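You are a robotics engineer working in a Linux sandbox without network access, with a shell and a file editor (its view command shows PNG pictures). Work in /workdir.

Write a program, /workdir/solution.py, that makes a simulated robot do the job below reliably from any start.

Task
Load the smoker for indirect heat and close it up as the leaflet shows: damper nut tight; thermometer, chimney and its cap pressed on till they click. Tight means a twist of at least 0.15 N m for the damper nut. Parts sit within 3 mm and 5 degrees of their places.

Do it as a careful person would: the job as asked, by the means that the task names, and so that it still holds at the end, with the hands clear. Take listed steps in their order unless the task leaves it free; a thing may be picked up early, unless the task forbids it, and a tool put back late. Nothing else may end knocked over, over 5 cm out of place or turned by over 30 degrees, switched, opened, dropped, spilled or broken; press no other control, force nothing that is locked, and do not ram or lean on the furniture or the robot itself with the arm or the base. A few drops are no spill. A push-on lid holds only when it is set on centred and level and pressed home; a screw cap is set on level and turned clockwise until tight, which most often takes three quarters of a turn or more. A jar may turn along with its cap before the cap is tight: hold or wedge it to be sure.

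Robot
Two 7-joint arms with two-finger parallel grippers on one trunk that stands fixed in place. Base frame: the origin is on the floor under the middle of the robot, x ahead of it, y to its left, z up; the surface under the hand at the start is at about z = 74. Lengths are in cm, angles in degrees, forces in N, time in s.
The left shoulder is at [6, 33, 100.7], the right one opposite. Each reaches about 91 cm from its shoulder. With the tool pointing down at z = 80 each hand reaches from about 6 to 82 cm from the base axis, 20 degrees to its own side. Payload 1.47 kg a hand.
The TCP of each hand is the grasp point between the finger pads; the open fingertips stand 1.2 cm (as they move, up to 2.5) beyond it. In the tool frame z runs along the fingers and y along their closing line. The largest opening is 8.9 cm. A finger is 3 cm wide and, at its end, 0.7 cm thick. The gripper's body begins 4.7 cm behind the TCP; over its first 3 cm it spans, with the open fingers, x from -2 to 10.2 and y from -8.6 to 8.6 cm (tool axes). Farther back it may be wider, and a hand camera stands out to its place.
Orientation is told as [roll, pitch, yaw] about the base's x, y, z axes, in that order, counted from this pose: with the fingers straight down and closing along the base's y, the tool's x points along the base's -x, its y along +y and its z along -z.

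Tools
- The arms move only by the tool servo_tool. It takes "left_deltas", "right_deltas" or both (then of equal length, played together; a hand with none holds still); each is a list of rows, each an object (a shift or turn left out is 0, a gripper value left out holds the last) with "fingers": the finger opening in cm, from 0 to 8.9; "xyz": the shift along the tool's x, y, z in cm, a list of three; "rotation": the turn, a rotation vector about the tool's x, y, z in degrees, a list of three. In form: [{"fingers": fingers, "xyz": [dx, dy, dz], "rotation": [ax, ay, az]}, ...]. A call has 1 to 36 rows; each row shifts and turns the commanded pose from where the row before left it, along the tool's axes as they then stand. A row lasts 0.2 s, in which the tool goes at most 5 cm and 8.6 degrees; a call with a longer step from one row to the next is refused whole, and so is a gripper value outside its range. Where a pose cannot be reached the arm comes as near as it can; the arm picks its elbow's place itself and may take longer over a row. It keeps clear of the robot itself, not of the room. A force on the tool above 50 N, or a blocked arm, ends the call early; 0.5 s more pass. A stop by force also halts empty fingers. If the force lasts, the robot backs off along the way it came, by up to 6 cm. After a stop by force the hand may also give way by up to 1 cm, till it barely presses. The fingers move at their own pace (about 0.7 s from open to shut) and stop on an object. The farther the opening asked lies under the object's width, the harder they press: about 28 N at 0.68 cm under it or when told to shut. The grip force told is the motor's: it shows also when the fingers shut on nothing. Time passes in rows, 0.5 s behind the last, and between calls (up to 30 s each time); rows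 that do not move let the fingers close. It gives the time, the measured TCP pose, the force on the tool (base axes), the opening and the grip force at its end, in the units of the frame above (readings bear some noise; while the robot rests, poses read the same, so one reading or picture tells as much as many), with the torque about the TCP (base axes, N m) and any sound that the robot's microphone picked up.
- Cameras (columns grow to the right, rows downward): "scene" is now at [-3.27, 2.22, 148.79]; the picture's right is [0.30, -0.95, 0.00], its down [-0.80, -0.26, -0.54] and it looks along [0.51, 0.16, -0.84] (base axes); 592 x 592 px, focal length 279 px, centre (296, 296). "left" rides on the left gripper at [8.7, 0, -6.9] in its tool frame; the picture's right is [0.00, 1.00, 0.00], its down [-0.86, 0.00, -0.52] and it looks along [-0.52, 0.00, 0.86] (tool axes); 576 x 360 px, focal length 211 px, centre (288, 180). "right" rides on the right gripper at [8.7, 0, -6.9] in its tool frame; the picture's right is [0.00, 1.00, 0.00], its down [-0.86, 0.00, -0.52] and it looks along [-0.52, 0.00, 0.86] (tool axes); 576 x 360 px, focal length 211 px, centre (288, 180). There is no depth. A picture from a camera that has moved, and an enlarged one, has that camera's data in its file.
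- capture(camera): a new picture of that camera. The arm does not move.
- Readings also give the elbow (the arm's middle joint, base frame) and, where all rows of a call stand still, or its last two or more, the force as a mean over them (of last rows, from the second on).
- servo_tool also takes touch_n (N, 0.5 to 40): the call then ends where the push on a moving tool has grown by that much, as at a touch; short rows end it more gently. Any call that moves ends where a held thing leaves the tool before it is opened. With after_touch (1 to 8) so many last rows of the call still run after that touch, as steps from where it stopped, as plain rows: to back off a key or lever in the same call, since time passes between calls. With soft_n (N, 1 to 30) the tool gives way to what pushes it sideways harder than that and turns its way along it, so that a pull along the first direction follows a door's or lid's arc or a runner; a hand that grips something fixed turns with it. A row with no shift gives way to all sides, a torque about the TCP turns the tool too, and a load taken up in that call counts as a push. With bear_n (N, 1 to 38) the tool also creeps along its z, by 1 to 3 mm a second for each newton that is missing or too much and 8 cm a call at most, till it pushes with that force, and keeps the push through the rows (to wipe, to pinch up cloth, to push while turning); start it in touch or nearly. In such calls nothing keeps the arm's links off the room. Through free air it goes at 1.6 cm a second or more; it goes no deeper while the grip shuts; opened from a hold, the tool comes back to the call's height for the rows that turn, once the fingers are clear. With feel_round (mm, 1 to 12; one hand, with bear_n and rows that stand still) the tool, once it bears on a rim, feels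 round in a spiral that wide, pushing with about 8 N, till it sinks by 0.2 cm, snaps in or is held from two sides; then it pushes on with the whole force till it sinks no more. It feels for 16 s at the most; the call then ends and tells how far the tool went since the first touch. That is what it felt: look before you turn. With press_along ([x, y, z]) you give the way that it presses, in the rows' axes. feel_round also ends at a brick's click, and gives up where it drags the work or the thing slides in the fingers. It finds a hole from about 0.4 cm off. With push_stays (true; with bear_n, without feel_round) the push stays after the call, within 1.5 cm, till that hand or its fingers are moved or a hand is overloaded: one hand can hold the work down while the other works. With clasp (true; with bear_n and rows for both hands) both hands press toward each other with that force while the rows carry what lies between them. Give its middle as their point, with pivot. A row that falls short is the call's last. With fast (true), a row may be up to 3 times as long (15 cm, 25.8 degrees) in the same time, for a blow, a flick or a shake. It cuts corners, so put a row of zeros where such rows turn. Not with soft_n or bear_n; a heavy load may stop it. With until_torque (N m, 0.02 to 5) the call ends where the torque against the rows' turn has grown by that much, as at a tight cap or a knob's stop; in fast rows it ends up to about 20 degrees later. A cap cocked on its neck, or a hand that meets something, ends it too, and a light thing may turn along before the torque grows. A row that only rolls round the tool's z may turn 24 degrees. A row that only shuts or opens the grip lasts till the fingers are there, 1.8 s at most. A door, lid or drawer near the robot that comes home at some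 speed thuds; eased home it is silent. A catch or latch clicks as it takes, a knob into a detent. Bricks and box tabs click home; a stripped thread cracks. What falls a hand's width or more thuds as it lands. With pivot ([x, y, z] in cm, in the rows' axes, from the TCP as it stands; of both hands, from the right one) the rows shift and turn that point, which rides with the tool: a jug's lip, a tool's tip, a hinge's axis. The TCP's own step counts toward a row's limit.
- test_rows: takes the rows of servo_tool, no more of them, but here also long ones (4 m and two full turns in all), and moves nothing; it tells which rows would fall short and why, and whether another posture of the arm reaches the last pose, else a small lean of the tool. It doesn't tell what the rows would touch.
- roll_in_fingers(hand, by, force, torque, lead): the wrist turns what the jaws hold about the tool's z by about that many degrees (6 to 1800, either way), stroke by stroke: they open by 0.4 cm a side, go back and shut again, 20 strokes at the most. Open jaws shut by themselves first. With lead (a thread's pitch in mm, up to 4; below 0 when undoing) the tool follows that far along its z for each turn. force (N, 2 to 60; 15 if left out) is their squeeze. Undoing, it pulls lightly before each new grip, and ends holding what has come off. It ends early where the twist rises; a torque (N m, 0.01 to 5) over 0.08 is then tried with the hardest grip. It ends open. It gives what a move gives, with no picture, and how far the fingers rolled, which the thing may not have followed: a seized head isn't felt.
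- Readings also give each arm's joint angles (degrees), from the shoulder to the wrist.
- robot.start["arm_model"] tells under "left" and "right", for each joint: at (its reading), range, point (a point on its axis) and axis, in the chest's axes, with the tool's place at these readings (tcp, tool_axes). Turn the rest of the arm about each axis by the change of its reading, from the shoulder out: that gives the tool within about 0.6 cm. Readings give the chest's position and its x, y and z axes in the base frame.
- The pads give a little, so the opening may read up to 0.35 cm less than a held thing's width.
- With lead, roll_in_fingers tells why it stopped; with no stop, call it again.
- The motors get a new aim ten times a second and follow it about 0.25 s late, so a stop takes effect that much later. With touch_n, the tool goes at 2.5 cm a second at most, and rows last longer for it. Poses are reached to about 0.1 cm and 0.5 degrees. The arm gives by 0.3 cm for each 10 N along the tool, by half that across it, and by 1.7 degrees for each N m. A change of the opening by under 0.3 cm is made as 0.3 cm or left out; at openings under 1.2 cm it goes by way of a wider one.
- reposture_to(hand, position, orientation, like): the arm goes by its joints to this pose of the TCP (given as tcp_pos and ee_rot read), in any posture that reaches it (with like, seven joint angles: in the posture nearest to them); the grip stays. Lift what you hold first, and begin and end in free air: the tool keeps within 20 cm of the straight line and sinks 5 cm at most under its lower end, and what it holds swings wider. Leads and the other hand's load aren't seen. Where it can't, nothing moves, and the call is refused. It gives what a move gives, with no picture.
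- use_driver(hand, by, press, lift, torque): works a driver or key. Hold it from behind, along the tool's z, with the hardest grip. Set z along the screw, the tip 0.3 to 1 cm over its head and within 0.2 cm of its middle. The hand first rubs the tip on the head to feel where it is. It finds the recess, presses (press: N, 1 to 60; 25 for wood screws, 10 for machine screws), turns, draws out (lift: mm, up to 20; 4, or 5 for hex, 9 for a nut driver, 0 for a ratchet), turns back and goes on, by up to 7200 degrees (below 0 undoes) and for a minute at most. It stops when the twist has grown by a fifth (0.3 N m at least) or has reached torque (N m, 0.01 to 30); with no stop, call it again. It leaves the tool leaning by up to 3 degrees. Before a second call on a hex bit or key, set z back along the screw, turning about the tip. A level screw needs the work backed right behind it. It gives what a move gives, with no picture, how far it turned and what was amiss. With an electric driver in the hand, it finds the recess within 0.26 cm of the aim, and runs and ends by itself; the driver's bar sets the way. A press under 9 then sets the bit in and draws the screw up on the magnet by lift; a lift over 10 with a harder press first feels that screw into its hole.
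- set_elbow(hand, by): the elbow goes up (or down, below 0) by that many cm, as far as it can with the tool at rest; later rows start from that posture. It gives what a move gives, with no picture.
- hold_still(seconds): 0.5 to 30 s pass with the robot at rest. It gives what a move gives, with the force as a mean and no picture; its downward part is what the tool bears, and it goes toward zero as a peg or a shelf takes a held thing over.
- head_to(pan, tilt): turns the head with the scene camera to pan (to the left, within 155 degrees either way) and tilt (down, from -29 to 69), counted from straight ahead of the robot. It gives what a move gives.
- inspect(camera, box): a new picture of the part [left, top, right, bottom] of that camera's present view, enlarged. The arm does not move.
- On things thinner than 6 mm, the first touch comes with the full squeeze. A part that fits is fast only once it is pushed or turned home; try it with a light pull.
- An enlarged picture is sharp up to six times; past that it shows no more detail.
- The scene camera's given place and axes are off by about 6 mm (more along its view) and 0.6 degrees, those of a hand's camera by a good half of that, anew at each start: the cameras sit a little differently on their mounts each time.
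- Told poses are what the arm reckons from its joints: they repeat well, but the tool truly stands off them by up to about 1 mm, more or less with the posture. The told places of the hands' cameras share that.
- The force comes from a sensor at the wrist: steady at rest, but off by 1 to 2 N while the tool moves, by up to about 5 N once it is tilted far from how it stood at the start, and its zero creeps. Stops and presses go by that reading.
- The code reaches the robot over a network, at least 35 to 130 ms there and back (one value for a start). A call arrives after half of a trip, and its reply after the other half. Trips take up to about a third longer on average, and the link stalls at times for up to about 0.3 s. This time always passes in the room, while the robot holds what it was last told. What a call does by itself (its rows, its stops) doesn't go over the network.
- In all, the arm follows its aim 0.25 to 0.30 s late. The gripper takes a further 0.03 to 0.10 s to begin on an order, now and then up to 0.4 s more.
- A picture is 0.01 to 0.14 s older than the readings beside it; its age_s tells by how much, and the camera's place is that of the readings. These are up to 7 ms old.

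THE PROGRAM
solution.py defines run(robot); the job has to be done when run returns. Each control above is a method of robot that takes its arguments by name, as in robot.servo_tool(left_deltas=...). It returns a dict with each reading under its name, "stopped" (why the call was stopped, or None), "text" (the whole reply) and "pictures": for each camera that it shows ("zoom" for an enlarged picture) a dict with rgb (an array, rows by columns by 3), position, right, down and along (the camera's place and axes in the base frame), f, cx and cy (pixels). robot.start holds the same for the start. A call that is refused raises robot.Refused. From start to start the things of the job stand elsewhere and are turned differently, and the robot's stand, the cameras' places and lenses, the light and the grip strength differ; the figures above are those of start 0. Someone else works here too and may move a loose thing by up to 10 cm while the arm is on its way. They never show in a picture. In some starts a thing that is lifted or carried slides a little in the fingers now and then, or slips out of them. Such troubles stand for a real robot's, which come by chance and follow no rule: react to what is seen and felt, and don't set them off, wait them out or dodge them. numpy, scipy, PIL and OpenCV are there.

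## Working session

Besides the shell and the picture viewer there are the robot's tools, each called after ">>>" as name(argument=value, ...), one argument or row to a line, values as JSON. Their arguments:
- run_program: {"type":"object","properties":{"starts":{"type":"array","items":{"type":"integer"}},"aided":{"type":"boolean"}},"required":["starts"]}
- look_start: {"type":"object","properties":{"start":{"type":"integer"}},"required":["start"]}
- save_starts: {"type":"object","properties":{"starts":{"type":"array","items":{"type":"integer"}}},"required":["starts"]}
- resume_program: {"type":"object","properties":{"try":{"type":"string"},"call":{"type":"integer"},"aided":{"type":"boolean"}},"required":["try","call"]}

Start 0 reads:
time_s: 0.0
left_tcp_pos: [33.05, 21.04, 113.35]
left_ee_rot: [0.0, -0.1, 0.1]
left_contact_force: [0.0, 0.0, 0.0]
left_ft_torque: [0.0, 0.0, 0.0]
left_grip_width: 8.87
left_gripper_force: 0.0
left_joint angles: [54.1, -36.2, -19.1, 119.2, -11.2, 95.3, -142.4]
left_elbow: [-0.39, 44.83, 127.29]
right_tcp_pos: [43.38, -15.99, 103.19]
right_ee_rot: [0.0, 0.0, 0.1]
right_contact_force: [0.0, 0.0, 0.0]
right_ft_torque: [0.0, 0.0, 0.0]
right_grip_width: 8.87
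right_gripper_force: 0.1
right_joint angles: [83.0, -22.0, -50.0, 119.5, -17.3, 75.8, -140.6]
right_elbow: [9.1, -41.3, 129.1]
chest position: [0.01, -0.01, 100.72]
chest axes: [[1.0, 0.0004, 0.0], [-0.0004, 1.0, 0.0], [0.0, 0.0, 1.0]]
head pan, tilt: [17.7, 57.3]
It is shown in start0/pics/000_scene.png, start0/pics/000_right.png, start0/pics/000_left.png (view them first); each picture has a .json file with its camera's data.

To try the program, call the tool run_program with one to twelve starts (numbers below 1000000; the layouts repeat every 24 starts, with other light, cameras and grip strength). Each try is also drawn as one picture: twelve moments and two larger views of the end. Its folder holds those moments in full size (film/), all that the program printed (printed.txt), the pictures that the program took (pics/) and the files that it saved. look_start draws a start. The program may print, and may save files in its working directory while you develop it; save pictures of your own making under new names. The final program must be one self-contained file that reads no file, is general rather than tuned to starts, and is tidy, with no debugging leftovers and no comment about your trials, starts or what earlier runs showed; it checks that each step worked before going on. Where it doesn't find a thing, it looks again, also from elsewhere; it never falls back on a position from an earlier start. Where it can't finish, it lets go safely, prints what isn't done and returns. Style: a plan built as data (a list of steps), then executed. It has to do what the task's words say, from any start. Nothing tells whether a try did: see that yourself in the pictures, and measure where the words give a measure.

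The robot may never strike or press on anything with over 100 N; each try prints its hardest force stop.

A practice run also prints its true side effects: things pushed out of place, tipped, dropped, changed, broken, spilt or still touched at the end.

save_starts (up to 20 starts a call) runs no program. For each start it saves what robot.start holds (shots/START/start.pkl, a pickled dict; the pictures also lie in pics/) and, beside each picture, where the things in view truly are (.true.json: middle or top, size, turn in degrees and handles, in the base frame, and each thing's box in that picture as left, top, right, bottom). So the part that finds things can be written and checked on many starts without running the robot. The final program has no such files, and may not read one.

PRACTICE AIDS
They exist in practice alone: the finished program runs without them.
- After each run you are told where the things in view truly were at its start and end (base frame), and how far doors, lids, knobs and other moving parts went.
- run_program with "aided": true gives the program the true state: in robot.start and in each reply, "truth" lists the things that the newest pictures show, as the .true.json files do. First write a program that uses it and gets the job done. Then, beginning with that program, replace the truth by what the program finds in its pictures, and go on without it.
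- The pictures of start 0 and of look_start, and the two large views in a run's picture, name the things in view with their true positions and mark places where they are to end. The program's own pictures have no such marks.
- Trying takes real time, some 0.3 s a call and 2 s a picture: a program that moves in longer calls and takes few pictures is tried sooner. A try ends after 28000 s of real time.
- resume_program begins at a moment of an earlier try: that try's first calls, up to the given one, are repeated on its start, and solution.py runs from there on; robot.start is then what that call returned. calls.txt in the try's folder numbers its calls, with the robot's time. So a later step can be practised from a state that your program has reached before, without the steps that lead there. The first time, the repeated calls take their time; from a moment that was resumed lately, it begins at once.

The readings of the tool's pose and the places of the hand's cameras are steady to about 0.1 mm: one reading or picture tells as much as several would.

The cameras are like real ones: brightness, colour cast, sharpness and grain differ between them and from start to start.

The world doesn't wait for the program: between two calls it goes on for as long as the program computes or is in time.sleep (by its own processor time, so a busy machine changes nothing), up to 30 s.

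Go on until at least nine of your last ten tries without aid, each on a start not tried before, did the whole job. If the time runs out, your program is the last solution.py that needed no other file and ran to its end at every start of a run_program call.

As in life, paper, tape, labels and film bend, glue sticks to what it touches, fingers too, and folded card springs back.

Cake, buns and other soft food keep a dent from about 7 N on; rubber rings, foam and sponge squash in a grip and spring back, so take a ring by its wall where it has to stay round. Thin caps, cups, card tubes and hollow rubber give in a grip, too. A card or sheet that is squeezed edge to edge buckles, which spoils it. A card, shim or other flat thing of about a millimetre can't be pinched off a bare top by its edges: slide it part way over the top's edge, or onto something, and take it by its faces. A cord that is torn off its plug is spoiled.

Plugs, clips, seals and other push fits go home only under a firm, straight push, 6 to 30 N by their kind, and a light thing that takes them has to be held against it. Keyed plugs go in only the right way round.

```bash
cd /workdir; ls -laR . | head -50; for f in start0/pics/*.json; do echo $f; cat $f; echo; done; nproc; free -g; python3 -V
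```

```text
.:
total 16
drwxr-xr-x  4 agent agent 4096 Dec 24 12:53 .
drwxr-xr-x 22 root  root  4096 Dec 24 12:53 ..
drwxr-xr-x  2 agent agent 4096 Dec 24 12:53 pics
drwxr-xr-x  3 agent agent 4096 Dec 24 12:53 start0

./pics:
total 8
drwxr-xr-x 2 agent agent 4096 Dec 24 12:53 .
drwxr-xr-x 4 agent agent 4096 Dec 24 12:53 ..

./start0:
total 12
drwxr-xr-x 3 agent agent 4096 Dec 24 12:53 .
drwxr-xr-x 4 agent agent 4096 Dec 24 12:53 ..
drwxr-xr-x 2 agent agent 4096 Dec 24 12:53 pics

./start0/pics:
total 1124
drwxr-xr-x 2 agent agent   4096 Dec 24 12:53 .
drwxr-xr-x 3 agent agent   4096 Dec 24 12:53 ..
-rw-r--r-- 1 agent agent    195 Jan  1  1970 000_left.json
-rw-r--r-- 1 agent agent 346023 Jan  1  1970 000_left.png
-rw-r--r-- 1 agent agent    196 Jan  1  1970 000_right.json
-rw-r--r-- 1 agent agent 282310 Jan  1  1970 000_right.png
-rw-r--r-- 1 agent agent    195 Jan  1  1970 000_scene.json
-rw-r--r-- 1 agent agent 496878 Jan  1  1970 000_scene.png
start0/pics/000_left.json
{"position": [24.42, 21.02, 120.22], "right": [-0.0023, 1.0, -0.0018], "down": [0.8549, 0.0029, 0.5188], "along": [0.5188, -0.0003, -0.8549], "f": 211.4, "cx": 288.0, "cy": 180.0, "age_s": 0.038}
start0/pics/000_right.json
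{"position": [34.74, -15.89, 110.12], "right": [-0.0023, 1.0, -0.0018], "down": [0.8557, 0.0029, 0.5174], "along": [0.5174, -0.0004, -0.8557], "f": 211.4, "cx": 288.0, "cy": 180.0, "age_s": 0.034}
start0/pics/000_scene.json
{"position": [-3.27, 2.22, 148.79], "right": [0.3046, -0.9525, 0.0], "down": [-0.8016, -0.2563, -0.5402], "along": [0.5145, 0.1645, -0.8416], "f": 278.8, "cx": 296.0, "cy": 296.0, "age_s": 0.035}
2
               total        used        free      shared  buff/cache   available
Mem:               3           0           3           0           0           3
Swap:              0           0           0
Python 3.13.15
```

View /workdir/start0/pics/000_scene.png

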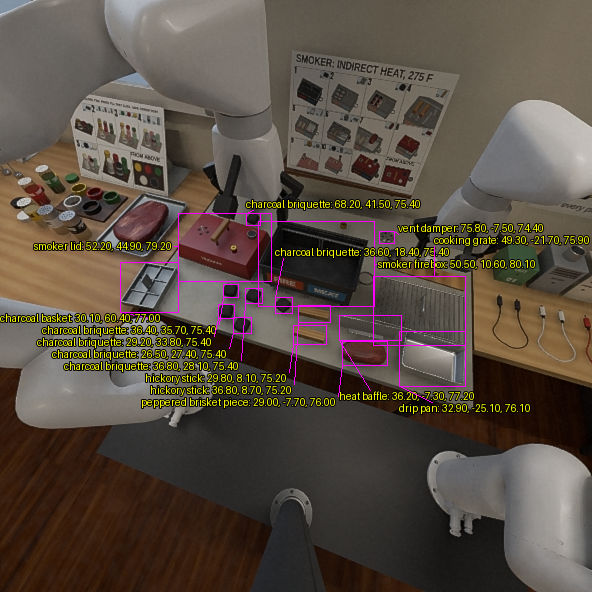

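View /workdir/start0/pics/000_right.png

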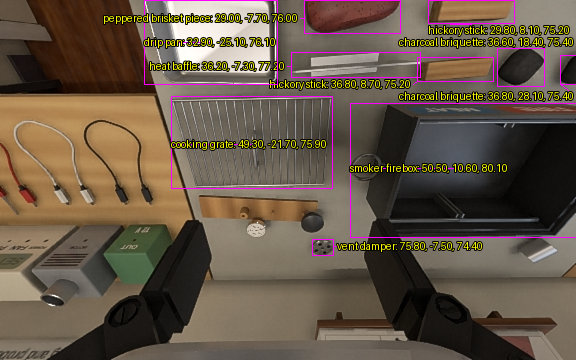

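View /workdir/start0/pics/000_left.png

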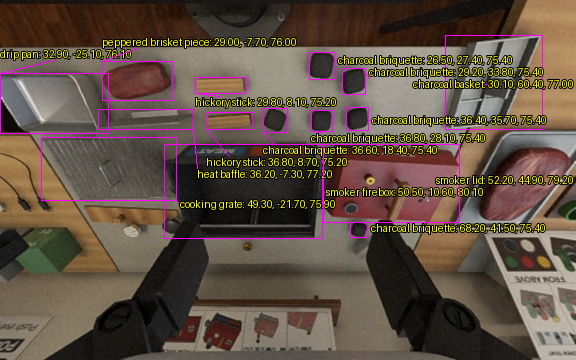

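>>> save_starts(
  starts=[0,1,2,3,4,5,6,7,8,9,10,11],
)

```text
shots/0: start.pkl, pics/000_scene.true.json, pics/000_right.true.json, pics/000_left.true.json
shots/1: start.pkl, pics/000_scene.true.json, pics/000_right.true.json, pics/000_left.true.json
shots/2: start.pkl, pics/000_scene.true.json, pics/000_right.true.json, pics/000_left.true.json
shots/3: start.pkl, pics/000_scene.true.json, pics/000_right.true.json, pics/000_left.true.json
shots/4: start.pkl, pics/000_scene.true.json, pics/000_right.true.json, pics/000_left.true.json
shots/5: start.pkl, pics/000_scene.true.json, pics/000_right.true.json, pics/000_left.true.json
shots/6: start.pkl, pics/000_scene.true.json, pics/000_right.true.json, pics/000_left.true.json
shots/7: start.pkl, pics/000_scene.true.json, pics/000_right.true.json, pics/000_left.true.json
shots/8: start.pkl, pics/000_scene.true.json, pics/000_right.true.json, pics/000_left.true.json
shots/9: start.pkl, pics/000_scene.true.json, pics/000_right.true.json, pics/000_left.true.json
shots/10: start.pkl, pics/000_scene.true.json, pics/000_right.true.json, pics/000_left.true.json
shots/11: start.pkl, pics/000_scene.true.json, pics/000_right.true.json, pics/000_left.true.json
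```

>>> look_start(
  start=1,
)

```text
time_s: 0.0
left_tcp_pos: [40.99, 21.66, 103.1]
left_ee_rot: [0.0, -0.1, 0.1]
left_contact_force: [0.0, 0.0, 0.0]
left_ft_torque: [0.0, 0.0, 0.0]
left_grip_width: 8.88
left_gripper_force: 0.0
left_joint angles: [82.7, -37.9, -49.5, 126.2, -28.3, 81.7, -135.5]
left_elbow: [8.0, 48.7, 125.92]
right_tcp_pos: [37.62, -10.89, 109.14]
right_ee_rot: [0.0, 0.0, 0.2]
right_contact_force: [0.0, 0.0, 0.0]
right_ft_torque: [0.0, 0.0, 0.0]
right_grip_width: 8.88
right_gripper_force: 0.0
right_joint angles: [56.3, -18.8, -17.5, 114.5, -5.6, 83.5, -139.9]
right_elbow: [4.69, -37.8, 130.0]
chest position: [0.02, 0.0, 100.7]
chest axes: [[1.0, 0.0004, 0.0], [-0.0004, 1.0, 0.0], [0.0, 0.0, 1.0]]
head pan, tilt: [18.5, 55.6]
pictures: runs/002_start1/pics/000_scene.png, runs/002_start1/pics/000_right.png, runs/002_start1/pics/000_left.png
```

```bash
cd /workdir; ls shots/0 shots/0/pics; python3 - <<'E'
import json,pickle
for c in ['scene','left','right']:
    d=json.load(open(f'shots/0/pics/000_{c}.true.json'))
    print(c)
    if isinstance(d,list):
        for x in d: print(x)
    else: print(json.dumps(d,indent=0)[:6000])
s=pickle.load(open('shots/0/start.pkl','rb'))
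for k,v in s.items():
    if k!='pictures': print(k,':',v)
print({k:{a:(b if a!='rgb' else b.shape) for a,b in v.items()} for k,v in s['pictures'].items()})
E
```

```text
shots/0:
pics
start.pkl

shots/0/pics:
000_left.json
000_left.png
000_left.true.json
000_right.json
000_right.png
000_right.true.json
000_scene.json
000_scene.png
000_scene.true.json
scene
{
"time_s": 0.0,
"things": [
{
"name": "smoker firebox",
"centre": [
50.5,
10.6,
80.1
],
"size": [
32.8,
19.1,
12.3
],
"yaw": -90.0,
"tilt": 0,
"foot_top_z": [
74.0,
86.3
],
"box": [
258,
221,
374,
306
]
},
{
"name": "charcoal basket",
"centre": [
30.1,
60.4,
77.0
],
"size": [
10.8,
15.5,
6.0
],
"yaw": -84.0,
"tilt": 0,
"foot_top_z": [
74.0,
80.0
],
"box": [
120,
262,
178,
312
]
},
{
"name": "charcoal briquette",
"centre": [
36.4,
35.7,
75.4
],
"size": [
4.2,
4.2,
2.8
],
"yaw": -76.0,
"tilt": 0,
"foot_top_z": [
74.0,
76.8
],
"box": [
223,
284,
238,
297
]
},
{
"name": "charcoal briquette",
"centre": [
29.2,
33.8,
75.4
],
"size": [
4.2,
4.2,
2.8
],
"yaw": 15.0,
"tilt": 0,
"foot_top_z": [
74.0,
76.8
],
"box": [
218,
304,
234,
318
]
},
{
"name": "charcoal briquette",
"centre": [
26.5,
27.4,
75.4
],
"size": [
4.2,
4.2,
2.8
],
"yaw": 84.0,
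"tilt": 0,
"foot_top_z": [
74.0,
76.8
],
"box": [
233,
317,
251,
333
]
},
{
"name": "charcoal briquette",
"centre": [
68.2,
41.5,
75.4
],
"size": [
4.2,
4.2,
2.8
],
"yaw": -95.0,
"tilt": 0,
"foot_top_z": [
74.0,
76.8
],
"box": [
246,
213,
260,
225
]
},
{
"name": "charcoal briquette",
"centre": [
36.8,
28.1,
75.4
],
"size": [
4.2,
4.2,
2.8
],
"yaw": -90.0,
"tilt": 0,
"foot_top_z": [
74.0,
76.8
],
"box": [
245,
288,
262,
303
]
},
{
"name": "charcoal briquette",
"centre": [
36.6,
18.4,
75.4
],
"size": [
4.2,
4.2,
2.8
],
"yaw": -114.0,
"tilt": 0,
"foot_top_z": [
74.0,
76.8
],
"box": [
275,
297,
292,
313
]
},
{
"name": "hickory stick",
"centre": [
29.8,
8.1,
75.2
],
"size": [
2.4,
9.0,
2.4
],
"yaw": 1.0,
"tilt": 0,
"foot_top_z": [
74.0,
76.4
],
"box": [
293,
325,
326,
344
]
},
{
"name": "hickory stick",
"centre": [
36.8,
8.7,
75.2
],
"size": [
2.4,
9.0,
2.4
],
"yaw": 4.0,
"tilt": 0,
"foot_top_z": [
74.0,
76.4
],
"box": [
298,
305,
330,
322
]
},
{
"name": "heat baffle",
"centre": [
36.2,
-7.3,
77.2
],
"size": [
2.6,
16.0,
6.4
],
"yaw": 4.0,
"tilt": 0,
"foot_top_z": [
74.0,
80.4
],
"box": [
339,
315,
401,
340
]
},
{
"name": "drip pan",
"centre": [
32.9,
-25.1,
76.1
],
"size": [
10.8,
15.5,
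4.2
],
"yaw": -1.0,
"tilt": 0,
"foot_top_z": [
74.0,
78.2
],
"box": [
399,
331,
465,
386
]
},
{
"name": "cooking grate",
"centre": [
49.3,
-21.7,
75.9
],
"size": [
26.0,
17.1,
3.8
],
"yaw": -89.0,
"tilt": 0,
"foot_top_z": [
74.0,
77.8
],
"box": [
373,
276,
465,
345
]
},
{
"name": "peppered brisket piece",
"centre": [
29.0,
-7.7,
76.0
],
"size": [
5.7,
12.0,
4.0
],
"yaw": 11.0,
"tilt": 0,
"foot_top_z": [
74.0,
78.0
],
"box": [
342,
341,
387,
365
]
},
{
"name": "smoker lid",
"centre": [
52.2,
44.9,
79.2
],
"size": [
27.0,
18.0,
10.4
],
"yaw": -93.0,
"tilt": 0,
"foot_top_z": [
74.0,
84.4
],
"box": [
178,
213,
271,
281
]
},
{
"name": "vent damper",
"centre": [
75.8,
-7.5,
74.4
],
"size": [
5.2,
5.2,
0.8
],
"yaw": -65.0,
"tilt": 0,
"foot_top_z": [
74.0,
74.8
],
"box": [
379,
231,
394,
243
]
}
]
}
left
{
"time_s": 0.0,
"things": [
{
"name": "smoker firebox",
"centre": [
50.5,
10.6,
80.1
],
"size": [
32.8,
19.1,
12.3
],
"yaw": -90.0,
"tilt": 0,
"foot_top_z": [
74.0,
86.3
],
"box": [
164,
144,
322,
238
]
},
{
"name": "charcoal basket",
"centre": [
30.1,
60.4,
77.0
],
"size": [
10.8,
15.5,
6.0
],
"yaw": -84.0,
"tilt": 0,
"foot_top_z": [
74.0,
80.0
],
"box": [
445,
35,
542,
129
]
},
{
"name": "charcoal briquette",
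"centre": [
36.4,
35.7,
75.4
],
"size": [
4.2,
4.2,
2.8
],
"yaw": -76.0,
"tilt": 0,
"foot_top_z": [
74.0,
76.8
],
"box": [
346,
107,
368,
130
]
},
{
"name": "charcoal briquette",
"centre": [
29.2,
33.8,
75.4
],
"size": [
4.2,
4.2,
2.8
],
"yaw": 15.0,
"tilt": 0,
"foot_top_z": [
74.0,
76.8
],
"box": [
342,
68,
365,
94
]
},
{
"name": "charcoal briquette",
"centre": [
26.5,
27.4,
75.4
],
"size": [
4.2,
4.2,
2.8
],
"yaw": 84.0,
"tilt": 0,
"foot_top_z": [
74.0,
76.8
],
"box": [
309,
52,
334,
79
]
},
{
"name": "charcoal briquette",
"centre": [
68.2,
41.5,
75.4
],
"size": [
4.2,
4.2,
2.8
],
"yaw": -95.0,
"tilt": 0,
"foot_top_z": [
74.0,
76.8
],
"box": [
350,
222,
367,
237
]
},
{
"name": "charcoal briquette",
"centre": [
36.8,
28.1,
75.4
],
"size": [
4.2,
4.2,
2.8
],
"yaw": -90.0,
"tilt": 0,
"foot_top_z": [
74.0,
76.8
],
"box": [
311,
110,
332,
131
]
},
{
"name": "charcoal briquette",
"centre": [
36.6,
18.4,
75.4
],
"size": [
4.2,
4.2,
2.8
],
"yaw": -114.0,
"tilt": 0,
"foot_top_z": [
74.0,
76.8
],
"box": [
263,
108,
287,
132
]
},
{
"name": "hickory stick",
"centre": [
29.8,
8.1,
75.2
],
"size": [
2.4,
9.0,
2.4
],
"yaw": 1.0,
"tilt": 0,
"foot_top_z": [
74.0,
76.4
],
"box": [
195,
77,
246,
93
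]
},
{
"name": "hickory stick",
"centre": [
36.8,
8.7,
75.2
],
"size": [
2.4,
9.0,
2.4
],
"yaw": 4.0,
"tilt": 0,
"foot_top_z": [
74.0,
76.4
],
"box": [
206,
112,
252,
129
]
},
{
"name": "heat baffle",
"centre": [
36.2,
-7.3,
77.2
],
"size": [
2.6,
16.0,
6.4
],
"yaw": 4.0,
"tilt": 0,
"foot_top_z": [
74.0,
80.4
],
"box": [
98,
109,
193,
129
]
},
{
"name": "drip pan",
"centre": [
32.9,
-25.1,
76.1
],
"size": [
10.8,
15.5,
4.2
],
"yaw": -1.0,
"tilt": 0,
"foot_top_z": [
74.0,
78.2
],
"box": [
0,
73,
108,
133
]
},
{
"name": "cooking grate",
"centre": [
49.3,
-21.7,
75.9
],
"size": [
26.0,
17.1,
3.8
],
"yaw": -89.0,
"tilt": 0,
"foot_top_z": [
74.0,
77.8
],
"box": [
41,
137,
176,
200
]
},
{
"name": "peppered brisket piece",
"centre": [
29.0,
-7.7,
76.0
],
"size": [
5.7,
12.0,
4.0
],
"yaw": 11.0,
"tilt": 0,
"foot_top_z": [
74.0,
78.0
],
"box": [
102,
61,
172,
100
]
},
{
"name": "smoker lid",
"centre": [
52.2,
44.9,
79.2
],
"size": [
27.0,
18.0,
10.4
],
"yaw": -93.0,
"tilt": 0,
"foot_top_z": [
74.0,
84.4
],
"box": [
323,
144,
459,
222
]
},
{
"name": "vent damper",
"centre": [
75.8,
-7.5,
74.4
],
"size": [
5.2,
5.2,
0.8
],
"yaw": -65.0,
"tilt": 0,
"foot_top_z": [
74.0,
74.8
]
}
]
}
right
{
"time_s": 0.0,
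"things": [
{
"name": "smoker firebox",
"centre": [
50.5,
10.6,
80.1
],
"size": [
32.8,
19.1,
12.3
],
"yaw": -90.0,
"tilt": 0,
"foot_top_z": [
74.0,
86.3
],
"box": [
350,
103,
576,
237
]
},
{
"name": "charcoal basket",
"centre": [
30.1,
60.4,
77.0
],
"size": [
10.8,
15.5,
6.0
],
"yaw": -84.0,
"tilt": 0,
"foot_top_z": [
74.0,
80.0
]
},
{
"name": "charcoal briquette",
"centre": [
36.4,
35.7,
75.4
],
"size": [
4.2,
4.2,
2.8
],
"yaw": -76.0,
"tilt": 0,
"foot_top_z": [
74.0,
76.8
]
},
{
"name": "charcoal briquette",
"centre": [
29.2,
33.8,
75.4
],
"size": [
4.2,
4.2,
2.8
],
"yaw": 15.0,
"tilt": 0,
"foot_top_z": [
74.0,
76.8
]
},
{
"name": "charcoal briquette",
"centre": [
26.5,
27.4,
75.4
],
"size": [
4.2,
4.2,
2.8
],
"yaw": 84.0,
"tilt": 0,
"foot_top_z": [
74.0,
76.8
]
},
{
"name": "charcoal briquette",
"centre": [
68.2,
41.5,
75.4
],
"size": [
4.2,
4.2,
2.8
],
"yaw": -95.0,
"tilt": 0,
"foot_top_z": [
74.0,
76.8
]
},
{
"name": "charcoal briquette",
"centre": [
36.8,
28.1,
75.4
],
"size": [
4.2,
4.2,
2.8
],
"yaw": -90.0,
"tilt": 0,
"foot_top_z": [
74.0,
76.8
],
"box": [
560,
55,
576,
84
]
},
{
"name": "charcoal briquette",
"centre": [
36.6,
18.4,
75.4
],
"size": [
4.2,
4.2,
2.8
],
"yaw": -114.0,
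"tilt": 0,
"foot_top_z": [
74.0,
76.8
],
"box": [
497,
48,
544,
86
]
},
{
"name": "hickory stick",
"centre": [
29.8,
8.1,
75.2
],
"size": [
2.4,
9.0,
2.4
],
"yaw": 1.0,
"tilt": 0,
"foot_top_z": [
74.0,
76.4
],
"box": [
428,
0,
514,
23
]
},
{
"name": "hickory stick",
"centre": [
36.8,
8.7,
75.2
],
"size": [
2.4,
9.0,
2.4
],
"yaw": 4.0,
"tilt": 0,
"foot_top_z": [
74.0,
76.4
],
"box": [
417,
57,
493,
81
]
},
{
"name": "heat baffle",
"centre": [
36.2,
-7.3,
77.2
],
"size": [
2.6,
16.0,
6.4
],
"yaw": 4.0,
"tilt": 0,
"foot_top_z": [
74.0,
80.4
],
"box": [
291,
52,
420,
77
]
},
{
"name": "drip pan",
"centre": [
32.9,
-25.1,
76.1
],
"size": [
10.8,
15.5,
4.2
],
"yaw": -1.0,
"tilt": 0,
"foot_top_z": [
74.0,
78.2
],
"box": [
144,
0,
277,
84
]
},
{
"name": "cooking grate",
"centre": [
49.3,
-21.7,
75.9
],
"size": [
26.0,
17.1,
3.8
],
"yaw": -89.0,
"tilt": 0,
"foot_top_z": [
74.0,
77.8
],
"box": [
171,
96,
332,
188
]
},
{
"name": "peppered brisket piece",
"centre": [
29.0,
-7.7,
76.0
],
"size": [
5.7,
12.0,
4.0
],
"yaw": 11.0,
"tilt": 0,
"foot_top_z": [
74.0,
78.0
],
"box": [
304,
0,
400,
33
]
},
{
"name": "smoker lid",
"centre": [
52.2,
44.9,
79.2
],
"size": [
27.0,
18.0,
10.4
],
"yaw": -93.0,
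"tilt": 0,
"foot_top_z": [
74.0,
84.4
]
},
{
"name": "vent damper",
"centre": [
75.8,
-7.5,
74.4
],
"size": [
5.2,
5.2,
0.8
],
"yaw": -65.0,
"tilt": 0,
"foot_top_z": [
74.0,
74.8
],
"box": [
312,
239,
333,
255
]
}
]
}
stopped : None
text : time_s: 0.0
left_tcp_pos: [33.05, 21.04, 113.35]
left_ee_rot: [0.0, -0.1, 0.1]
left_contact_force: [0.0, 0.0, 0.0]
left_ft_torque: [0.0, 0.0, 0.0]
left_grip_width: 8.87
left_gripper_force: 0.0
left_joint angles: [54.1, -36.2, -19.1, 119.2, -11.2, 95.3, -142.4]
left_elbow: [-0.39, 44.83, 127.29]
right_tcp_pos: [43.38, -15.99, 103.19]
right_ee_rot: [0.0, 0.0, 0.1]
right_contact_force: [0.0, 0.0, 0.0]
right_ft_torque: [0.0, 0.0, 0.0]
right_grip_width: 8.87
right_gripper_force: 0.1
right_joint angles: [83.0, -22.0, -50.0, 119.5, -17.3, 75.8, -140.6]
right_elbow: [9.1, -41.3, 129.1]
chest position: [0.01, -0.01, 100.72]
chest axes: [[1.0, 0.0004, 0.0], [-0.0004, 1.0, 0.0], [0.0, 0.0, 1.0]]
head pan, tilt: [17.7, 57.3]
time_s : 0.0
left_tcp_pos : [33.05, 21.04, 113.35]
left_ee_rot : [0.0, -0.1, 0.1]
left_contact_force : [0.0, 0.0, 0.0]
left_ft_torque : [0.0, 0.0, 0.0]
left_grip_width : 8.87
left_gripper_force : 0.0
left_joint angles : [54.1, -36.2, -19.1, 119.2, -11.2, 95.3, -142.4]
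left_elbow : [-0.39, 44.83, 127.29]
right_tcp_pos : [43.38, -15.99, 103.19]
right_ee_rot : [0.0, 0.0, 0.1]
right_contact_force : [0.0, 0.0, 0.0]
right_ft_torque : [0.0, 0.0, 0.0]
right_grip_width : 8.87
right_gripper_force : 0.1
right_joint angles : [83.0, -22.0, -50.0, 119.5, -17.3, 75.8, -140.6]
right_elbow : [9.1, -41.3, 129.1]
chest position : [0.01, -0.01, 100.72]
chest axes : [[1.0, 0.0004, 0.0], [-0.0004, 1.0, 0.0], [0.0, 0.0, 1.0]]
head pan, tilt : [17.7, 57.3]
arm_model : {'left': {'at': [54.14, -36.2, -19.09, 119.24, -11.19, 95.26, -142.41], 'range': [[-175.0, 175.0], [-116.0, 118.0], [-175.0, 175.0], [-3.0, 181.0], [-175.0, 175.0], [-95.0, 178.0], [-175.0, 175.0]], 'point': [[6.0, 33.0, 0.0], [6.0, 33.0, 0.0], [-4.14, 47.03, 23.64], [-0.4, 44.79, 26.57], [27.01, 25.66, 37.32], [27.01, 25.66, 37.32], [33.05, 21.03, 27.63]], 'axis': [[0.0, 0.0, -1.0], [0.8105, 0.5858, 0.0], [0.346, -0.4787, -0.8069], [0.6113, 0.7675, -0.1932], [-0.7901, 0.6059, -0.0928], [0.6086, 0.7935, 0.0001], [-0.001, 0.0007, 1.0]], 'slides': [False, False, False, False, False, False, False], 'tcp': [33.07, 21.02, 12.65], 'tool_axes': [[-1.0, -0.0019, -0.001], [-0.0019, 1.0, -0.0007], [0.001, -0.0007, -1.0]]}, 'right': {'at': [83.0, -22.05, -50.05, 119.45, -17.28, 75.81, -140.64], 'range': [[-175.0, 175.0], [-116.0, 118.0], [-175.0, 175.0], [-3.0, 181.0], [-175.0, 175.0], [-95.0, 178.0], [-175.0, 175.0]], 'point': [[6.0, -33.0, 0.0], [6.0, -33.0, 0.0], [4.66, -43.92, 27.16], [9.03, -41.31, 28.42], [37.53, -20.82, 27.18], [37.53, -20.82, 27.18], [43.39, -15.99, 17.47]], 'axis': [[0.0, 0.0, 1.0], [-0.9925, 0.1219, 0.0], [-0.0458, -0.3726, 0.9269], [-0.5508, 0.7835, 0.2877], [0.7482, 0.6162, -0.2459], [-0.6358, 0.7719, -0.0003], [-0.0004, -0.0007, -1.0]], 'slides': [False, False, False, False,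 False, False, False], 'tcp': [43.38, -16.0, 2.49], 'tool_axes': [[-1.0, -0.002, 0.0004], [-0.002, 1.0, -0.0007], [-0.0004, -0.0007, -1.0]]}}
{'scene': {'position': array([ -3.27,   2.22, 148.79]), 'right': array([ 0.3046, -0.9525,  0.    ]), 'down': array([-0.8016, -0.2563, -0.5402]), 'along': array([ 0.5145,  0.1645, -0.8416]), 'f': 278.8, 'cx': 296.0, 'cy': 296.0, 'age_s': 0.035, 'rgb': (592, 592, 3)}, 'right': {'position': array([ 34.74, -15.89, 110.12]), 'right': array([-0.0023,  1.    , -0.0018]), 'down': array([0.8557, 0.0029, 0.5174]), 'along': array([ 5.174e-01, -4.000e-04, -8.557e-01]), 'f': 211.4, 'cx': 288.0, 'cy': 180.0, 'age_s': 0.034, 'rgb': (360, 576, 3)}, 'left': {'position': array([ 24.42,  21.02, 120.22]), 'right': array([-0.0023,  1.    , -0.0018]), 'down': array([0.8549, 0.0029, 0.5188]), 'along': array([ 5.188e-01, -3.000e-04, -8.549e-01]), 'f': 211.4, 'cx': 288.0, 'cy': 180.0, 'age_s': 0.038, 'rgb': (360, 576, 3)}}
```

View /workdir/runs/002_start1/pics/000_scene.png

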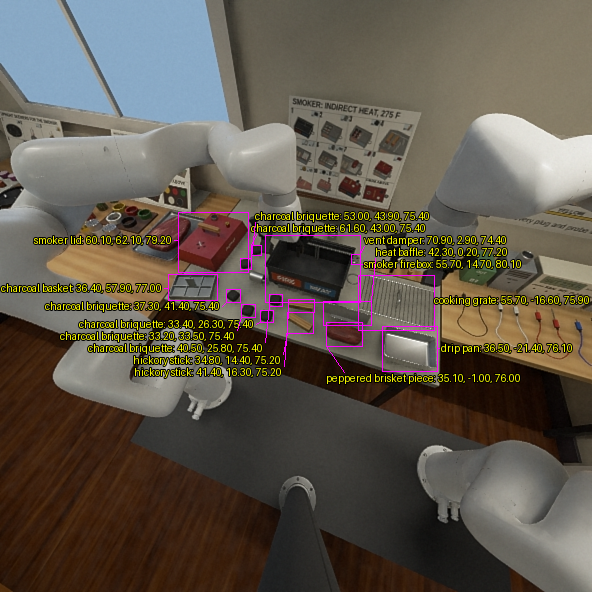

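```bash
cd /workdir; cat > solution.py <<'E'
from PIL import Image
def run(robot):
    def z(cam, box, name):
        r = robot.inspect(camera=cam, box=box)
        p = r['pictures']['zoom']
        print(name, p['rgb'].shape, {k:v for k,v in p.items() if k!='rgb'})
        Image.fromarray(p['rgb']).save(name+'.png')
    z('scene',[280,40,470,230],'leaf')
    z('scene',[285,60,385,160],'leaf_a')
    z('scene',[360,60,460,160],'leaf_b')
    z('scene',[280,110,380,210],'leaf_c')
    z('scene',[350,115,450,215],'leaf_d')
    z('right',[190,180,350,280],'rack')
    z('right',[340,90,576,270],'box')
    z('left',[310,130,470,240],'lid')
    z('left',[430,25,560,140],'basket')
E
```

```text
(no output)
```

>>> run_program(
  starts=[0],
  aided=true,
)

```text
start 0: the program ran to its end; ended at 3 s after 9 calls; force stops 0; side effects: none; picture: runs/003_start0/film.png
truly, at the start (base frame, cm): smoker firebox middle [50.5, 10.6, 80.1], turned -90.0 degrees; charcoal basket middle [30.1, 60.4, 77.0], turned -84.0 degrees; charcoal briquette middle [36.4, 35.7, 75.4], turned -76.0 degrees; charcoal briquette middle [29.2, 33.8, 75.4], turned 15.0 degrees; charcoal briquette middle [26.5, 27.4, 75.4], turned 84.0 degrees; charcoal briquette middle [68.2, 41.5, 75.4], turned -95.0 degrees; charcoal briquette middle [36.8, 28.1, 75.4], turned -90.0 degrees; charcoal briquette middle [36.6, 18.4, 75.4], turned -114.0 degrees; hickory stick middle [29.8, 8.1, 75.2], turned 1.0 degrees; hickory stick middle [36.8, 8.7, 75.2], turned 4.0 degrees; heat baffle middle [36.2, -7.3, 77.2], turned 4.0 degrees; drip pan middle [32.9, -25.1, 76.1], turned -1.0 degrees; cooking grate middle [49.3, -21.7, 75.9], turned -89.0 degrees; peppered brisket piece middle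 [29.0, -7.7, 76.0], turned 11.0 degrees; smoker lid middle [52.2, 44.9, 79.2], turned -93.0 degrees; vent damper middle [75.8, -7.5, 74.4], turned -65.0 degrees
truly, at the end (base frame, cm): smoker firebox middle [50.5, 10.6, 80.1], turned -90.0 degrees; charcoal basket middle [30.1, 60.4, 77.0], turned -84.0 degrees; charcoal briquette middle [36.4, 35.7, 75.4], turned -76.0 degrees; charcoal briquette middle [29.2, 33.8, 75.4], turned 15.0 degrees; charcoal briquette middle [26.5, 27.4, 75.4], turned 84.0 degrees; charcoal briquette middle [68.2, 41.5, 75.4], turned -95.0 degrees; charcoal briquette middle [36.8, 28.1, 75.4], turned -90.0 degrees; charcoal briquette middle [36.6, 18.4, 75.4], turned -114.0 degrees; hickory stick middle [29.8, 8.1, 75.2], turned 1.0 degrees; hickory stick middle [36.8, 8.7, 75.2], turned 4.0 degrees; heat baffle middle [36.2, -7.3, 77.2], turned 4.0 degrees; drip pan middle [32.9, -25.1, 76.1], turned -1.0 degrees; cooking grate middle [49.3, -21.7, 75.9], turned -89.0 degrees; peppered brisket piece middle [29.0, -7.7, 76.0], turned 11.0 degrees; smoker lid middle [52.2, 44.9, 79.2], turned -93.0 degrees; vent damper middle [75.8, -7.5, 74.4], turned -65.0 degrees
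leaf (592, 592, 3) {'position': array([ -3.27,   2.22, 148.79]), 'right': array([ 0.3042, -0.9526,  0.    ]), 'down': array([-0.8017, -0.256 , -0.5402]), 'along': array([ 0.5146,  0.1643, -0.8416]), 'f': 868.8, 'cx': 49.9, 'cy': 797.6, 'age_s': 0.035}
leaf_a (592, 592, 3) {'position': array([ -3.27,   2.22, 148.79]), 'right': array([ 0.3042, -0.9526,  0.    ]), 'down': array([-0.8017, -0.256 , -0.5402]), 'along': array([ 0.5146,  0.1643, -0.8416]), 'f': 1650.6, 'cx': 65.1, 'cy': 1397.1, 'age_s': 0.031}
leaf_b (592, 592, 3) {'position': array([ -3.27,   2.22, 148.79]), 'right': array([ 0.3042, -0.9526,  0.    ]), 'down': array([-0.8017, -0.256 , -0.5402]), 'along': array([ 0.5146,  0.1643, -0.8416]), 'f': 1650.6, 'cx': -378.9, 'cy': 1397.1, 'age_s': 0.04}
leaf_c (592, 592, 3) {'position': array([ -3.27,   2.22, 148.79]), 'right': array([ 0.3042, -0.9526,  0.    ]), 'down': array([-0.8017, -0.256 , -0.5402]), 'along': array([ 0.5146,  0.1643, -0.8416]), 'f': 1650.6, 'cx': 94.7, 'cy': 1101.1, 'age_s': 0.036}
leaf_d (592, 592, 3) {'position': array([ -3.27,   2.22, 148.79]), 'right': array([ 0.3042, -0.9526,  0.    ]), 'down': array([-0.8017, -0.256 , -0.5402]), 'along': array([ 0.5146,  0.1643, -0.8416]), 'f': 1650.6, 'cx': -319.7, 'cy': 1071.5, 'age_s': 0.052}
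rack (360, 576, 3) {'position': array([ 34.74, -15.91, 110.12]), 'right': array([-0.0019,  1.    , -0.0018]), 'down': array([0.8558, 0.0025, 0.5174]), 'along': array([ 5.174e-01, -6.000e-04, -8.558e-01]), 'f': 761.2, 'cx': 352.8, 'cy': 0.0, 'age_s': 0.034}
box (360, 576, 3) {'position': array([ 34.74, -15.91, 110.12]), 'right': array([-0.0019,  1.    , -0.0018]), 'down': array([0.8558, 0.0026, 0.5174]), 'along': array([ 5.174e-01, -5.000e-04, -8.558e-01]), 'f': 422.9, 'cx': 0.0, 'cy': 180.0, 'age_s': 0.037}
lid (360, 576, 3) {'position': array([ 24.43,  21.01, 120.23]), 'right': array([-0.0019,  1.    , -0.0018]), 'down': array([0.8549, 0.0026, 0.5188]), 'along': array([ 5.188e-01, -5.000e-04, -8.549e-01]), 'f': 692.0, 'cx': -45.8, 'cy': 163.6, 'age_s': 0.053}
basket (360, 576, 3) {'position': array([ 24.42,  21.01, 120.22]), 'right': array([-0.0019,  1.    , -0.0018]), 'down': array([0.8549, 0.0025, 0.5188]), 'along': array([ 5.188e-01, -5.000e-04, -8.549e-01]), 'f': 661.9, 'cx': -325.6, 'cy': 485.2, 'age_s': 0.056}
```

```bash
cd /workdir; ls -R runs/003_start0; python3 - <<'E'
from PIL import Image
d='runs/003_start0/'
ims=[Image.open(d+f'leaf_{k}.png') for k in 'abcd']
W=Image.new('RGB',(1184,1184))
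for i,im in enumerate(ims): W.paste(im,((i%2)*592,(i//2)*592))
W.save('/tmp/leaf4.png')
ims=[Image.open(d+f'{k}.png') for k in ['rack','box','lid','basket']]
W=Image.new('RGB',(1152,720))
for i,im in enumerate(ims): W.paste(im,((i%2)*576,(i//2)*360))
W.save('/tmp/p4.png')
E
```

```text
runs/003_start0:
basket.png
box.png
calls.txt
film
film.png
leaf.png
leaf_a.png
leaf_b.png
leaf_c.png
leaf_d.png
lid.png
pics
printed.txt
rack.png
solution.py

runs/003_start0/film:
00_0s.png
01_0s.png
02_0s.png
03_0s.png
04_0s.png
05_0s.png
06_3s.png
07_3s.png
08_3s.png
09_3s.png
10_3s.png
11_3s.png

runs/003_start0/pics:
000_left.json
000_left.png
000_right.json
000_right.png
000_scene.json
000_scene.png
001_zoom.json
001_zoom.png
002_zoom.json
002_zoom.png
003_zoom.json
003_zoom.png
004_zoom.json
004_zoom.png
005_zoom.json
005_zoom.png
006_zoom.json
006_zoom.png
007_zoom.json
007_zoom.png
008_zoom.json
008_zoom.png
009_zoom.json
009_zoom.png
```

View /tmp/leaf4.png

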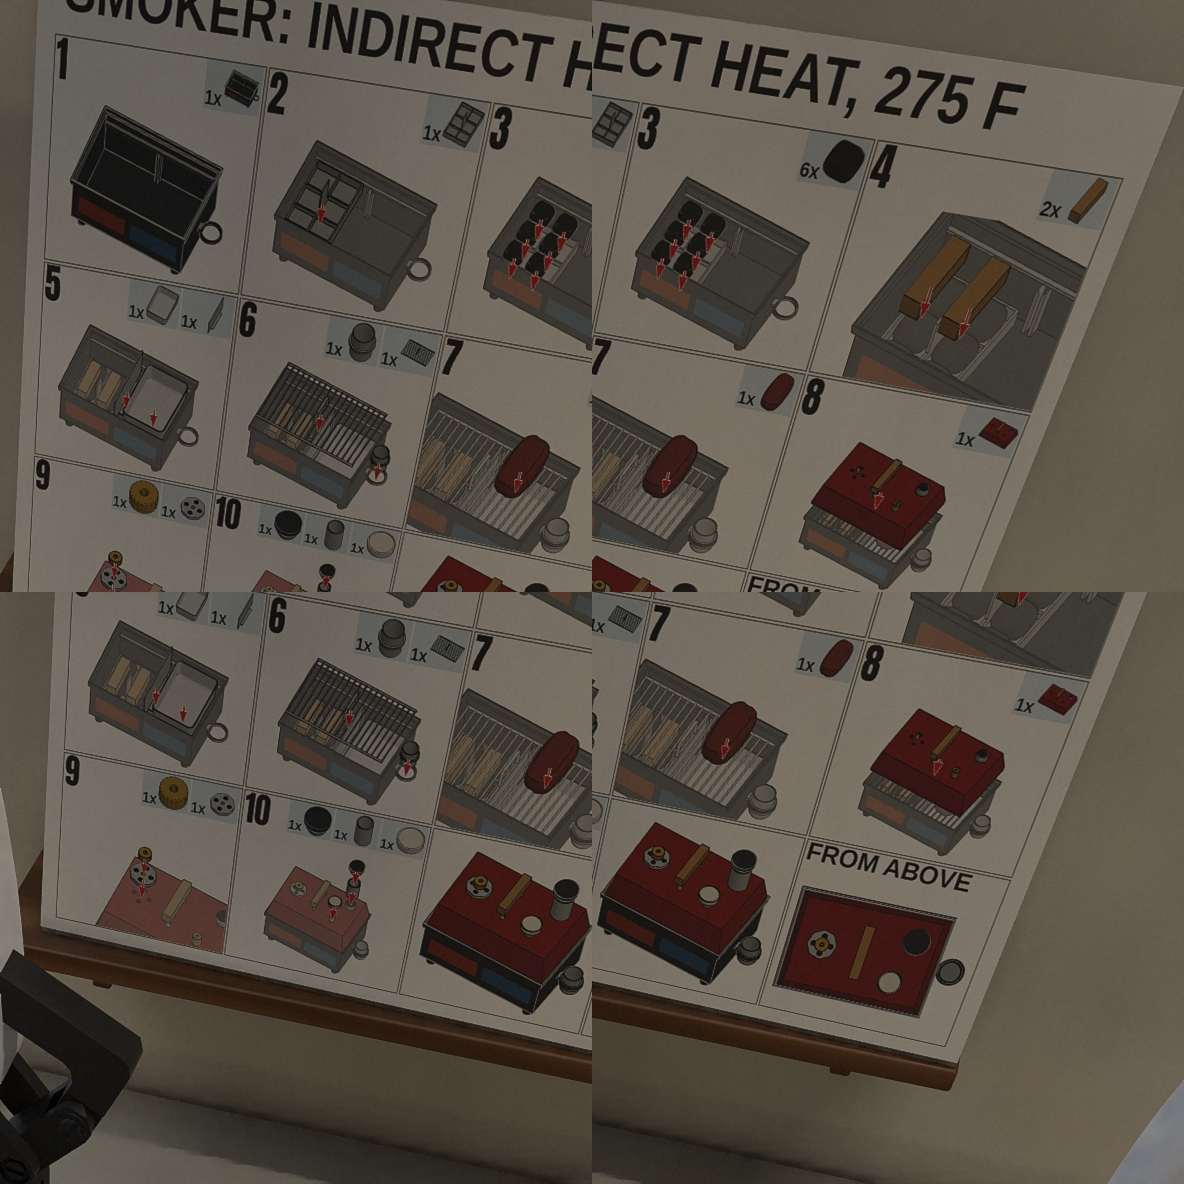

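View /tmp/p4.png

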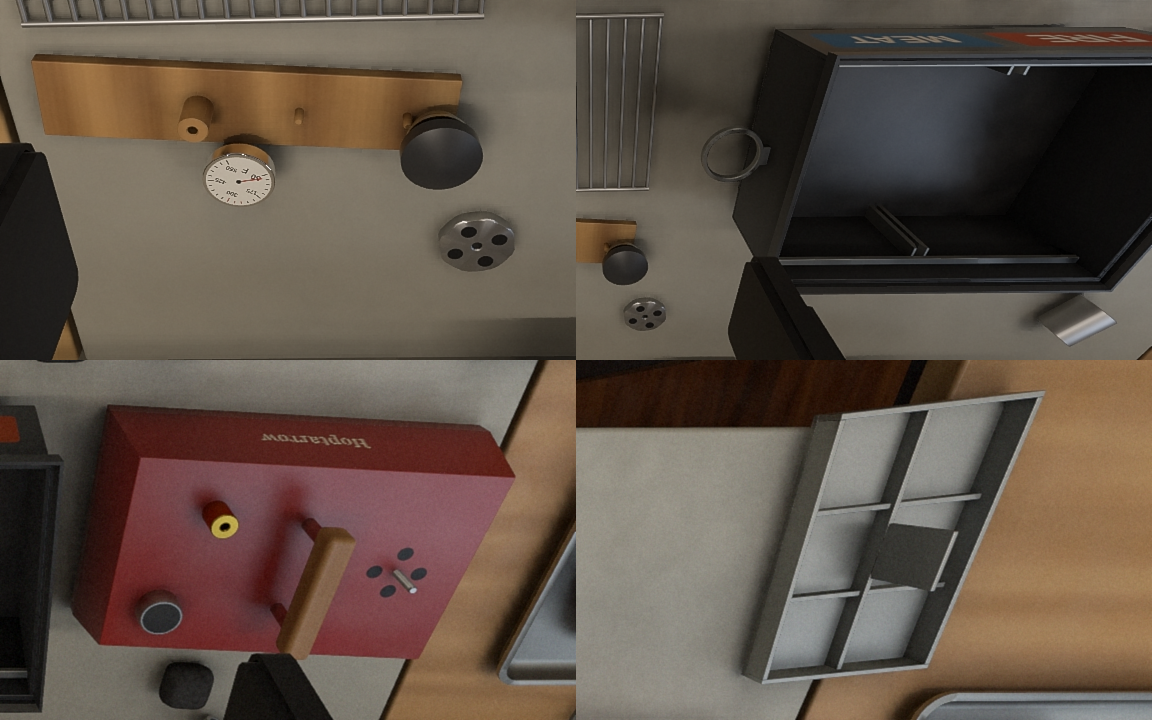

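```bash
cd /workdir; python3 - <<'E'
import json,pickle
for s in range(12):
    T={}
    print('== start',s)
    seen=[]
    for c in ['scene','left','right']:
        d=json.load(open(f'shots/{s}/pics/000_{c}.true.json'))
        for t in d['things']:
            key=(t['name'],tuple(t['centre']))
            if key not in seen:
                seen.append(key); T[key]=t
    out=[]
    for k,t in T.items():
        ex={a:b for a,b in t.items() if a not in('name','centre','size','yaw','tilt','foot_top_z','box')}
        out.append(f"{t['name'].split()[-1]}({t['centre'][0]},{t['centre'][1]},{t['yaw']:.0f}){ex if ex else ''}"+(f"sz{t['size']}" if 'piece' in t['name'] or s==0 else ''))
    print(len(T),' '.join(out))
E
```

```text
== start 0
16 firebox(50.5,10.6,-90)sz[32.8, 19.1, 12.3] basket(30.1,60.4,-84)sz[10.8, 15.5, 6.0] briquette(36.4,35.7,-76)sz[4.2, 4.2, 2.8] briquette(29.2,33.8,15)sz[4.2, 4.2, 2.8] briquette(26.5,27.4,84)sz[4.2, 4.2, 2.8] briquette(68.2,41.5,-95)sz[4.2, 4.2, 2.8] briquette(36.8,28.1,-90)sz[4.2, 4.2, 2.8] briquette(36.6,18.4,-114)sz[4.2, 4.2, 2.8] stick(29.8,8.1,1)sz[2.4, 9.0, 2.4] stick(36.8,8.7,4)sz[2.4, 9.0, 2.4] baffle(36.2,-7.3,4)sz[2.6, 16.0, 6.4] pan(32.9,-25.1,-1)sz[10.8, 15.5, 4.2] grate(49.3,-21.7,-89)sz[26.0, 17.1, 3.8] piece(29.0,-7.7,11)sz[5.7, 12.0, 4.0] lid(52.2,44.9,-93)sz[27.0, 18.0, 10.4] damper(75.8,-7.5,-65)sz[5.2, 5.2, 0.8]
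== start 1
16 firebox(55.7,14.7,-91) basket(36.4,57.9,17) briquette(37.3,41.4,-106) briquette(61.6,43.0,35) briquette(33.4,26.3,100) briquette(53.0,43.9,36) briquette(33.2,33.5,-176) briquette(40.5,25.8,-82) stick(34.8,14.4,-16) stick(41.4,16.3,7) baffle(42.3,0.2,0) pan(36.5,-21.4,3) grate(55.7,-16.6,-90) piece(35.1,-1.0,1)sz[5.7, 12.0, 4.0] lid(60.1,62.1,-3) damper(70.9,2.9,-75)
== start 2
16 firebox(57.1,16.5,-93) basket(33.5,60.9,6) briquette(34.2,41.5,-85) briquette(41.3,33.2,-97) briquette(35.0,25.0,-12) briquette(41.6,47.7,-95) briquette(41.3,40.7,-136) briquette(41.4,19.6,-93) stick(32.5,16.3,-9) stick(43.5,8.8,6) baffle(37.7,-7.2,83) pan(37.4,-20.0,1) grate(56.1,-15.9,-91) piece(36.1,3.7,-8)sz[5.7, 12.0, 4.0] lid(57.9,49.8,-91) damper(76.3,7.7,-162)
== start 3
16 firebox(50.5,0.6,-90) basket(31.8,40.7,-8) briquette(27.2,25.4,6) briquette(36.0,10.3,-92) briquette(29.6,8.9,-93) briquette(30.2,17.6,67) briquette(36.7,17.6,-89) briquette(71.1,9.8,146) stick(28.6,0.2,-170) stick(35.6,1.5,-172) baffle(36.6,-15.5,0) pan(31.8,-34.2,6) grate(50.3,-31.8,-90) piece(29.6,-17.9,-11)sz[5.7, 12.0, 4.0] lid(50.7,33.6,-89) damper(64.7,-22.3,-90)
== start 4
16 firebox(58.3,12.3,-1) basket(28.1,45.2,14) briquette(24.3,31.9,-74) briquette(25.2,22.7,-107) briquette(41.2,-8.9,94) briquette(32.9,31.6,-99) briquette(26.0,13.0,-63) briquette(59.6,28.1,-3) stick(24.8,3.1,-9) stick(37.1,9.3,-19) baffle(31.8,-10.7,0) pan(28.1,-32.3,0) grate(45.3,-26.8,-90) piece(24.9,-14.1,11)sz[5.7, 12.0, 4.0] lid(46.0,38.8,-90) damper(51.4,-7.3,130)
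== start 5
16 firebox(50.5,10.6,-90) basket(30.8,50.4,2) briquette(28.0,36.3,-81) briquette(29.8,28.8,138) briquette(29.6,19.4,-98) briquette(34.7,36.0,-169) briquette(37.2,29.3,-90) briquette(65.5,2.8,13) stick(29.5,10.7,14) stick(35.5,17.5,-10) baffle(37.4,-4.9,1) pan(31.7,-25.7,1) grate(49.5,-22.0,-92) piece(29.5,-8.6,13)sz[5.7, 12.0, 4.0] lid(51.6,45.9,-91) damper(73.4,15.6,111)
== start 6
16 firebox(45.2,15.8,-89) briquette(21.9,43.2,-126) briquette(30.7,34.9,100) briquette(22.9,27.4,-95) briquette(23.0,34.4,-78) briquette(59.7,18.7,153) briquette(70.0,40.8,49) stick(23.3,17.8,-5) stick(32.1,24.8,-176) baffle(32.3,0.2,0) pan(27.3,-21.6,0) grate(45.3,-16.8,-90) piece(24.3,-1.1,-2)sz[5.7, 12.0, 4.0] lid(46.1,50.3,-95) damper(68.4,12.7,101) cup(62.5,28.7,149)
== start 7
16 firebox(63.3,11.8,15) basket(33.1,48.6,-8) briquette(29.8,36.3,-87) briquette(28.5,29.9,175) briquette(28.2,20.6,-79) briquette(38.2,35.1,-85) briquette(36.5,29.0,-89) briquette(36.6,22.1,107) stick(30.0,11.9,-17) stick(40.3,12.2,-172) baffle(35.9,-5.8,3) pan(31.7,-24.2,-3) grate(50.3,-21.8,-90) piece(28.8,-6.3,4)sz[5.7, 12.0, 4.0] lid(52.2,42.8,-90) damper(83.3,-17.4,-77)
== start 8
16 firebox(50.5,15.6,-90) basket(30.9,55.9,1) briquette(28.5,41.5,177) briquette(36.1,34.4,21) briquette(28.2,32.5,-99) briquette(34.8,41.8,-97) briquette(35.3,27.3,-97) stick(27.8,13.0,5) stick(34.5,18.1,-12) baffle(36.5,0.9,-4) pan(32.6,-21.4,-11) grate(51.1,-16.6,-89) piece(29.7,-2.0,3)sz[5.7, 12.0, 4.0] lid(51.0,48.8,-90) damper(74.6,11.0,166) cup(66.6,39.1,157)
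== start 9
16 firebox(55.5,10.6,-90) basket(36.8,45.8,-94) briquette(35.8,35.7,-87) briquette(35.4,29.1,-94) briquette(35.2,22.0,-65) briquette(42.1,35.6,-92) briquette(42.0,29.0,175) briquette(41.9,20.0,-93) stick(35.3,11.5,-8) stick(41.6,11.6,-2) baffle(39.0,-3.1,7) pan(37.5,-27.0,6) grate(55.1,-21.3,-85) piece(30.5,-4.5,-162)sz[5.7, 12.0, 4.0] lid(56.8,44.2,-95) damper(79.6,-4.9,-112)
== start 10
16 firebox(50.5,10.6,-90) basket(34.7,49.9,164) briquette(27.5,36.9,91) briquette(29.0,28.0,-155) briquette(29.0,20.0,-117) briquette(35.8,35.6,-95) briquette(36.7,28.8,-85) briquette(36.5,21.0,-105) stick(28.5,10.4,9) stick(34.1,10.9,4) baffle(37.3,-4.8,0) pan(32.0,-26.8,8) grate(50.3,-21.8,-90) piece(29.5,-7.2,155)sz[5.7, 12.0, 4.0] lid(54.1,43.4,-84) cup(79.0,37.8,18)
== start 11
16 firebox(50.5,0.6,-90) basket(33.7,41.0,173) briquette(31.8,27.5,-86) briquette(28.7,21.0,-93) briquette(30.3,10.1,-72) briquette(67.2,29.2,-1) briquette(36.2,17.9,-111) briquette(37.1,11.5,-90) stick(33.1,0.2,-21) baffle(36.9,-14.1,0) pan(32.5,-35.0,1) grate(50.7,-32.0,-89) piece(29.6,-18.0,165)sz[5.7, 12.0, 4.0] lid(52.0,35.1,-89) damper(67.9,-6.4,-115) cup(74.3,16.6,75)
```

```bash
cd /workdir; python3 - <<'E'
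from PIL import Image
import pickle
W=Image.new('RGB',(1800,1400))
for s in range(12):
    st=pickle.load(open(f'shots/{s}/start.pkl','rb'))
    im=Image.fromarray(st['pictures']['scene']['rgb']).crop((90,40,510,420)).resize((450,407),Image.LANCZOS)
    W.paste(im,((s%4)*450,(s//4)*410))
W.crop((0,0,1800,1230)).save('/tmp/all.png')
E
```

```text
(no output)
```

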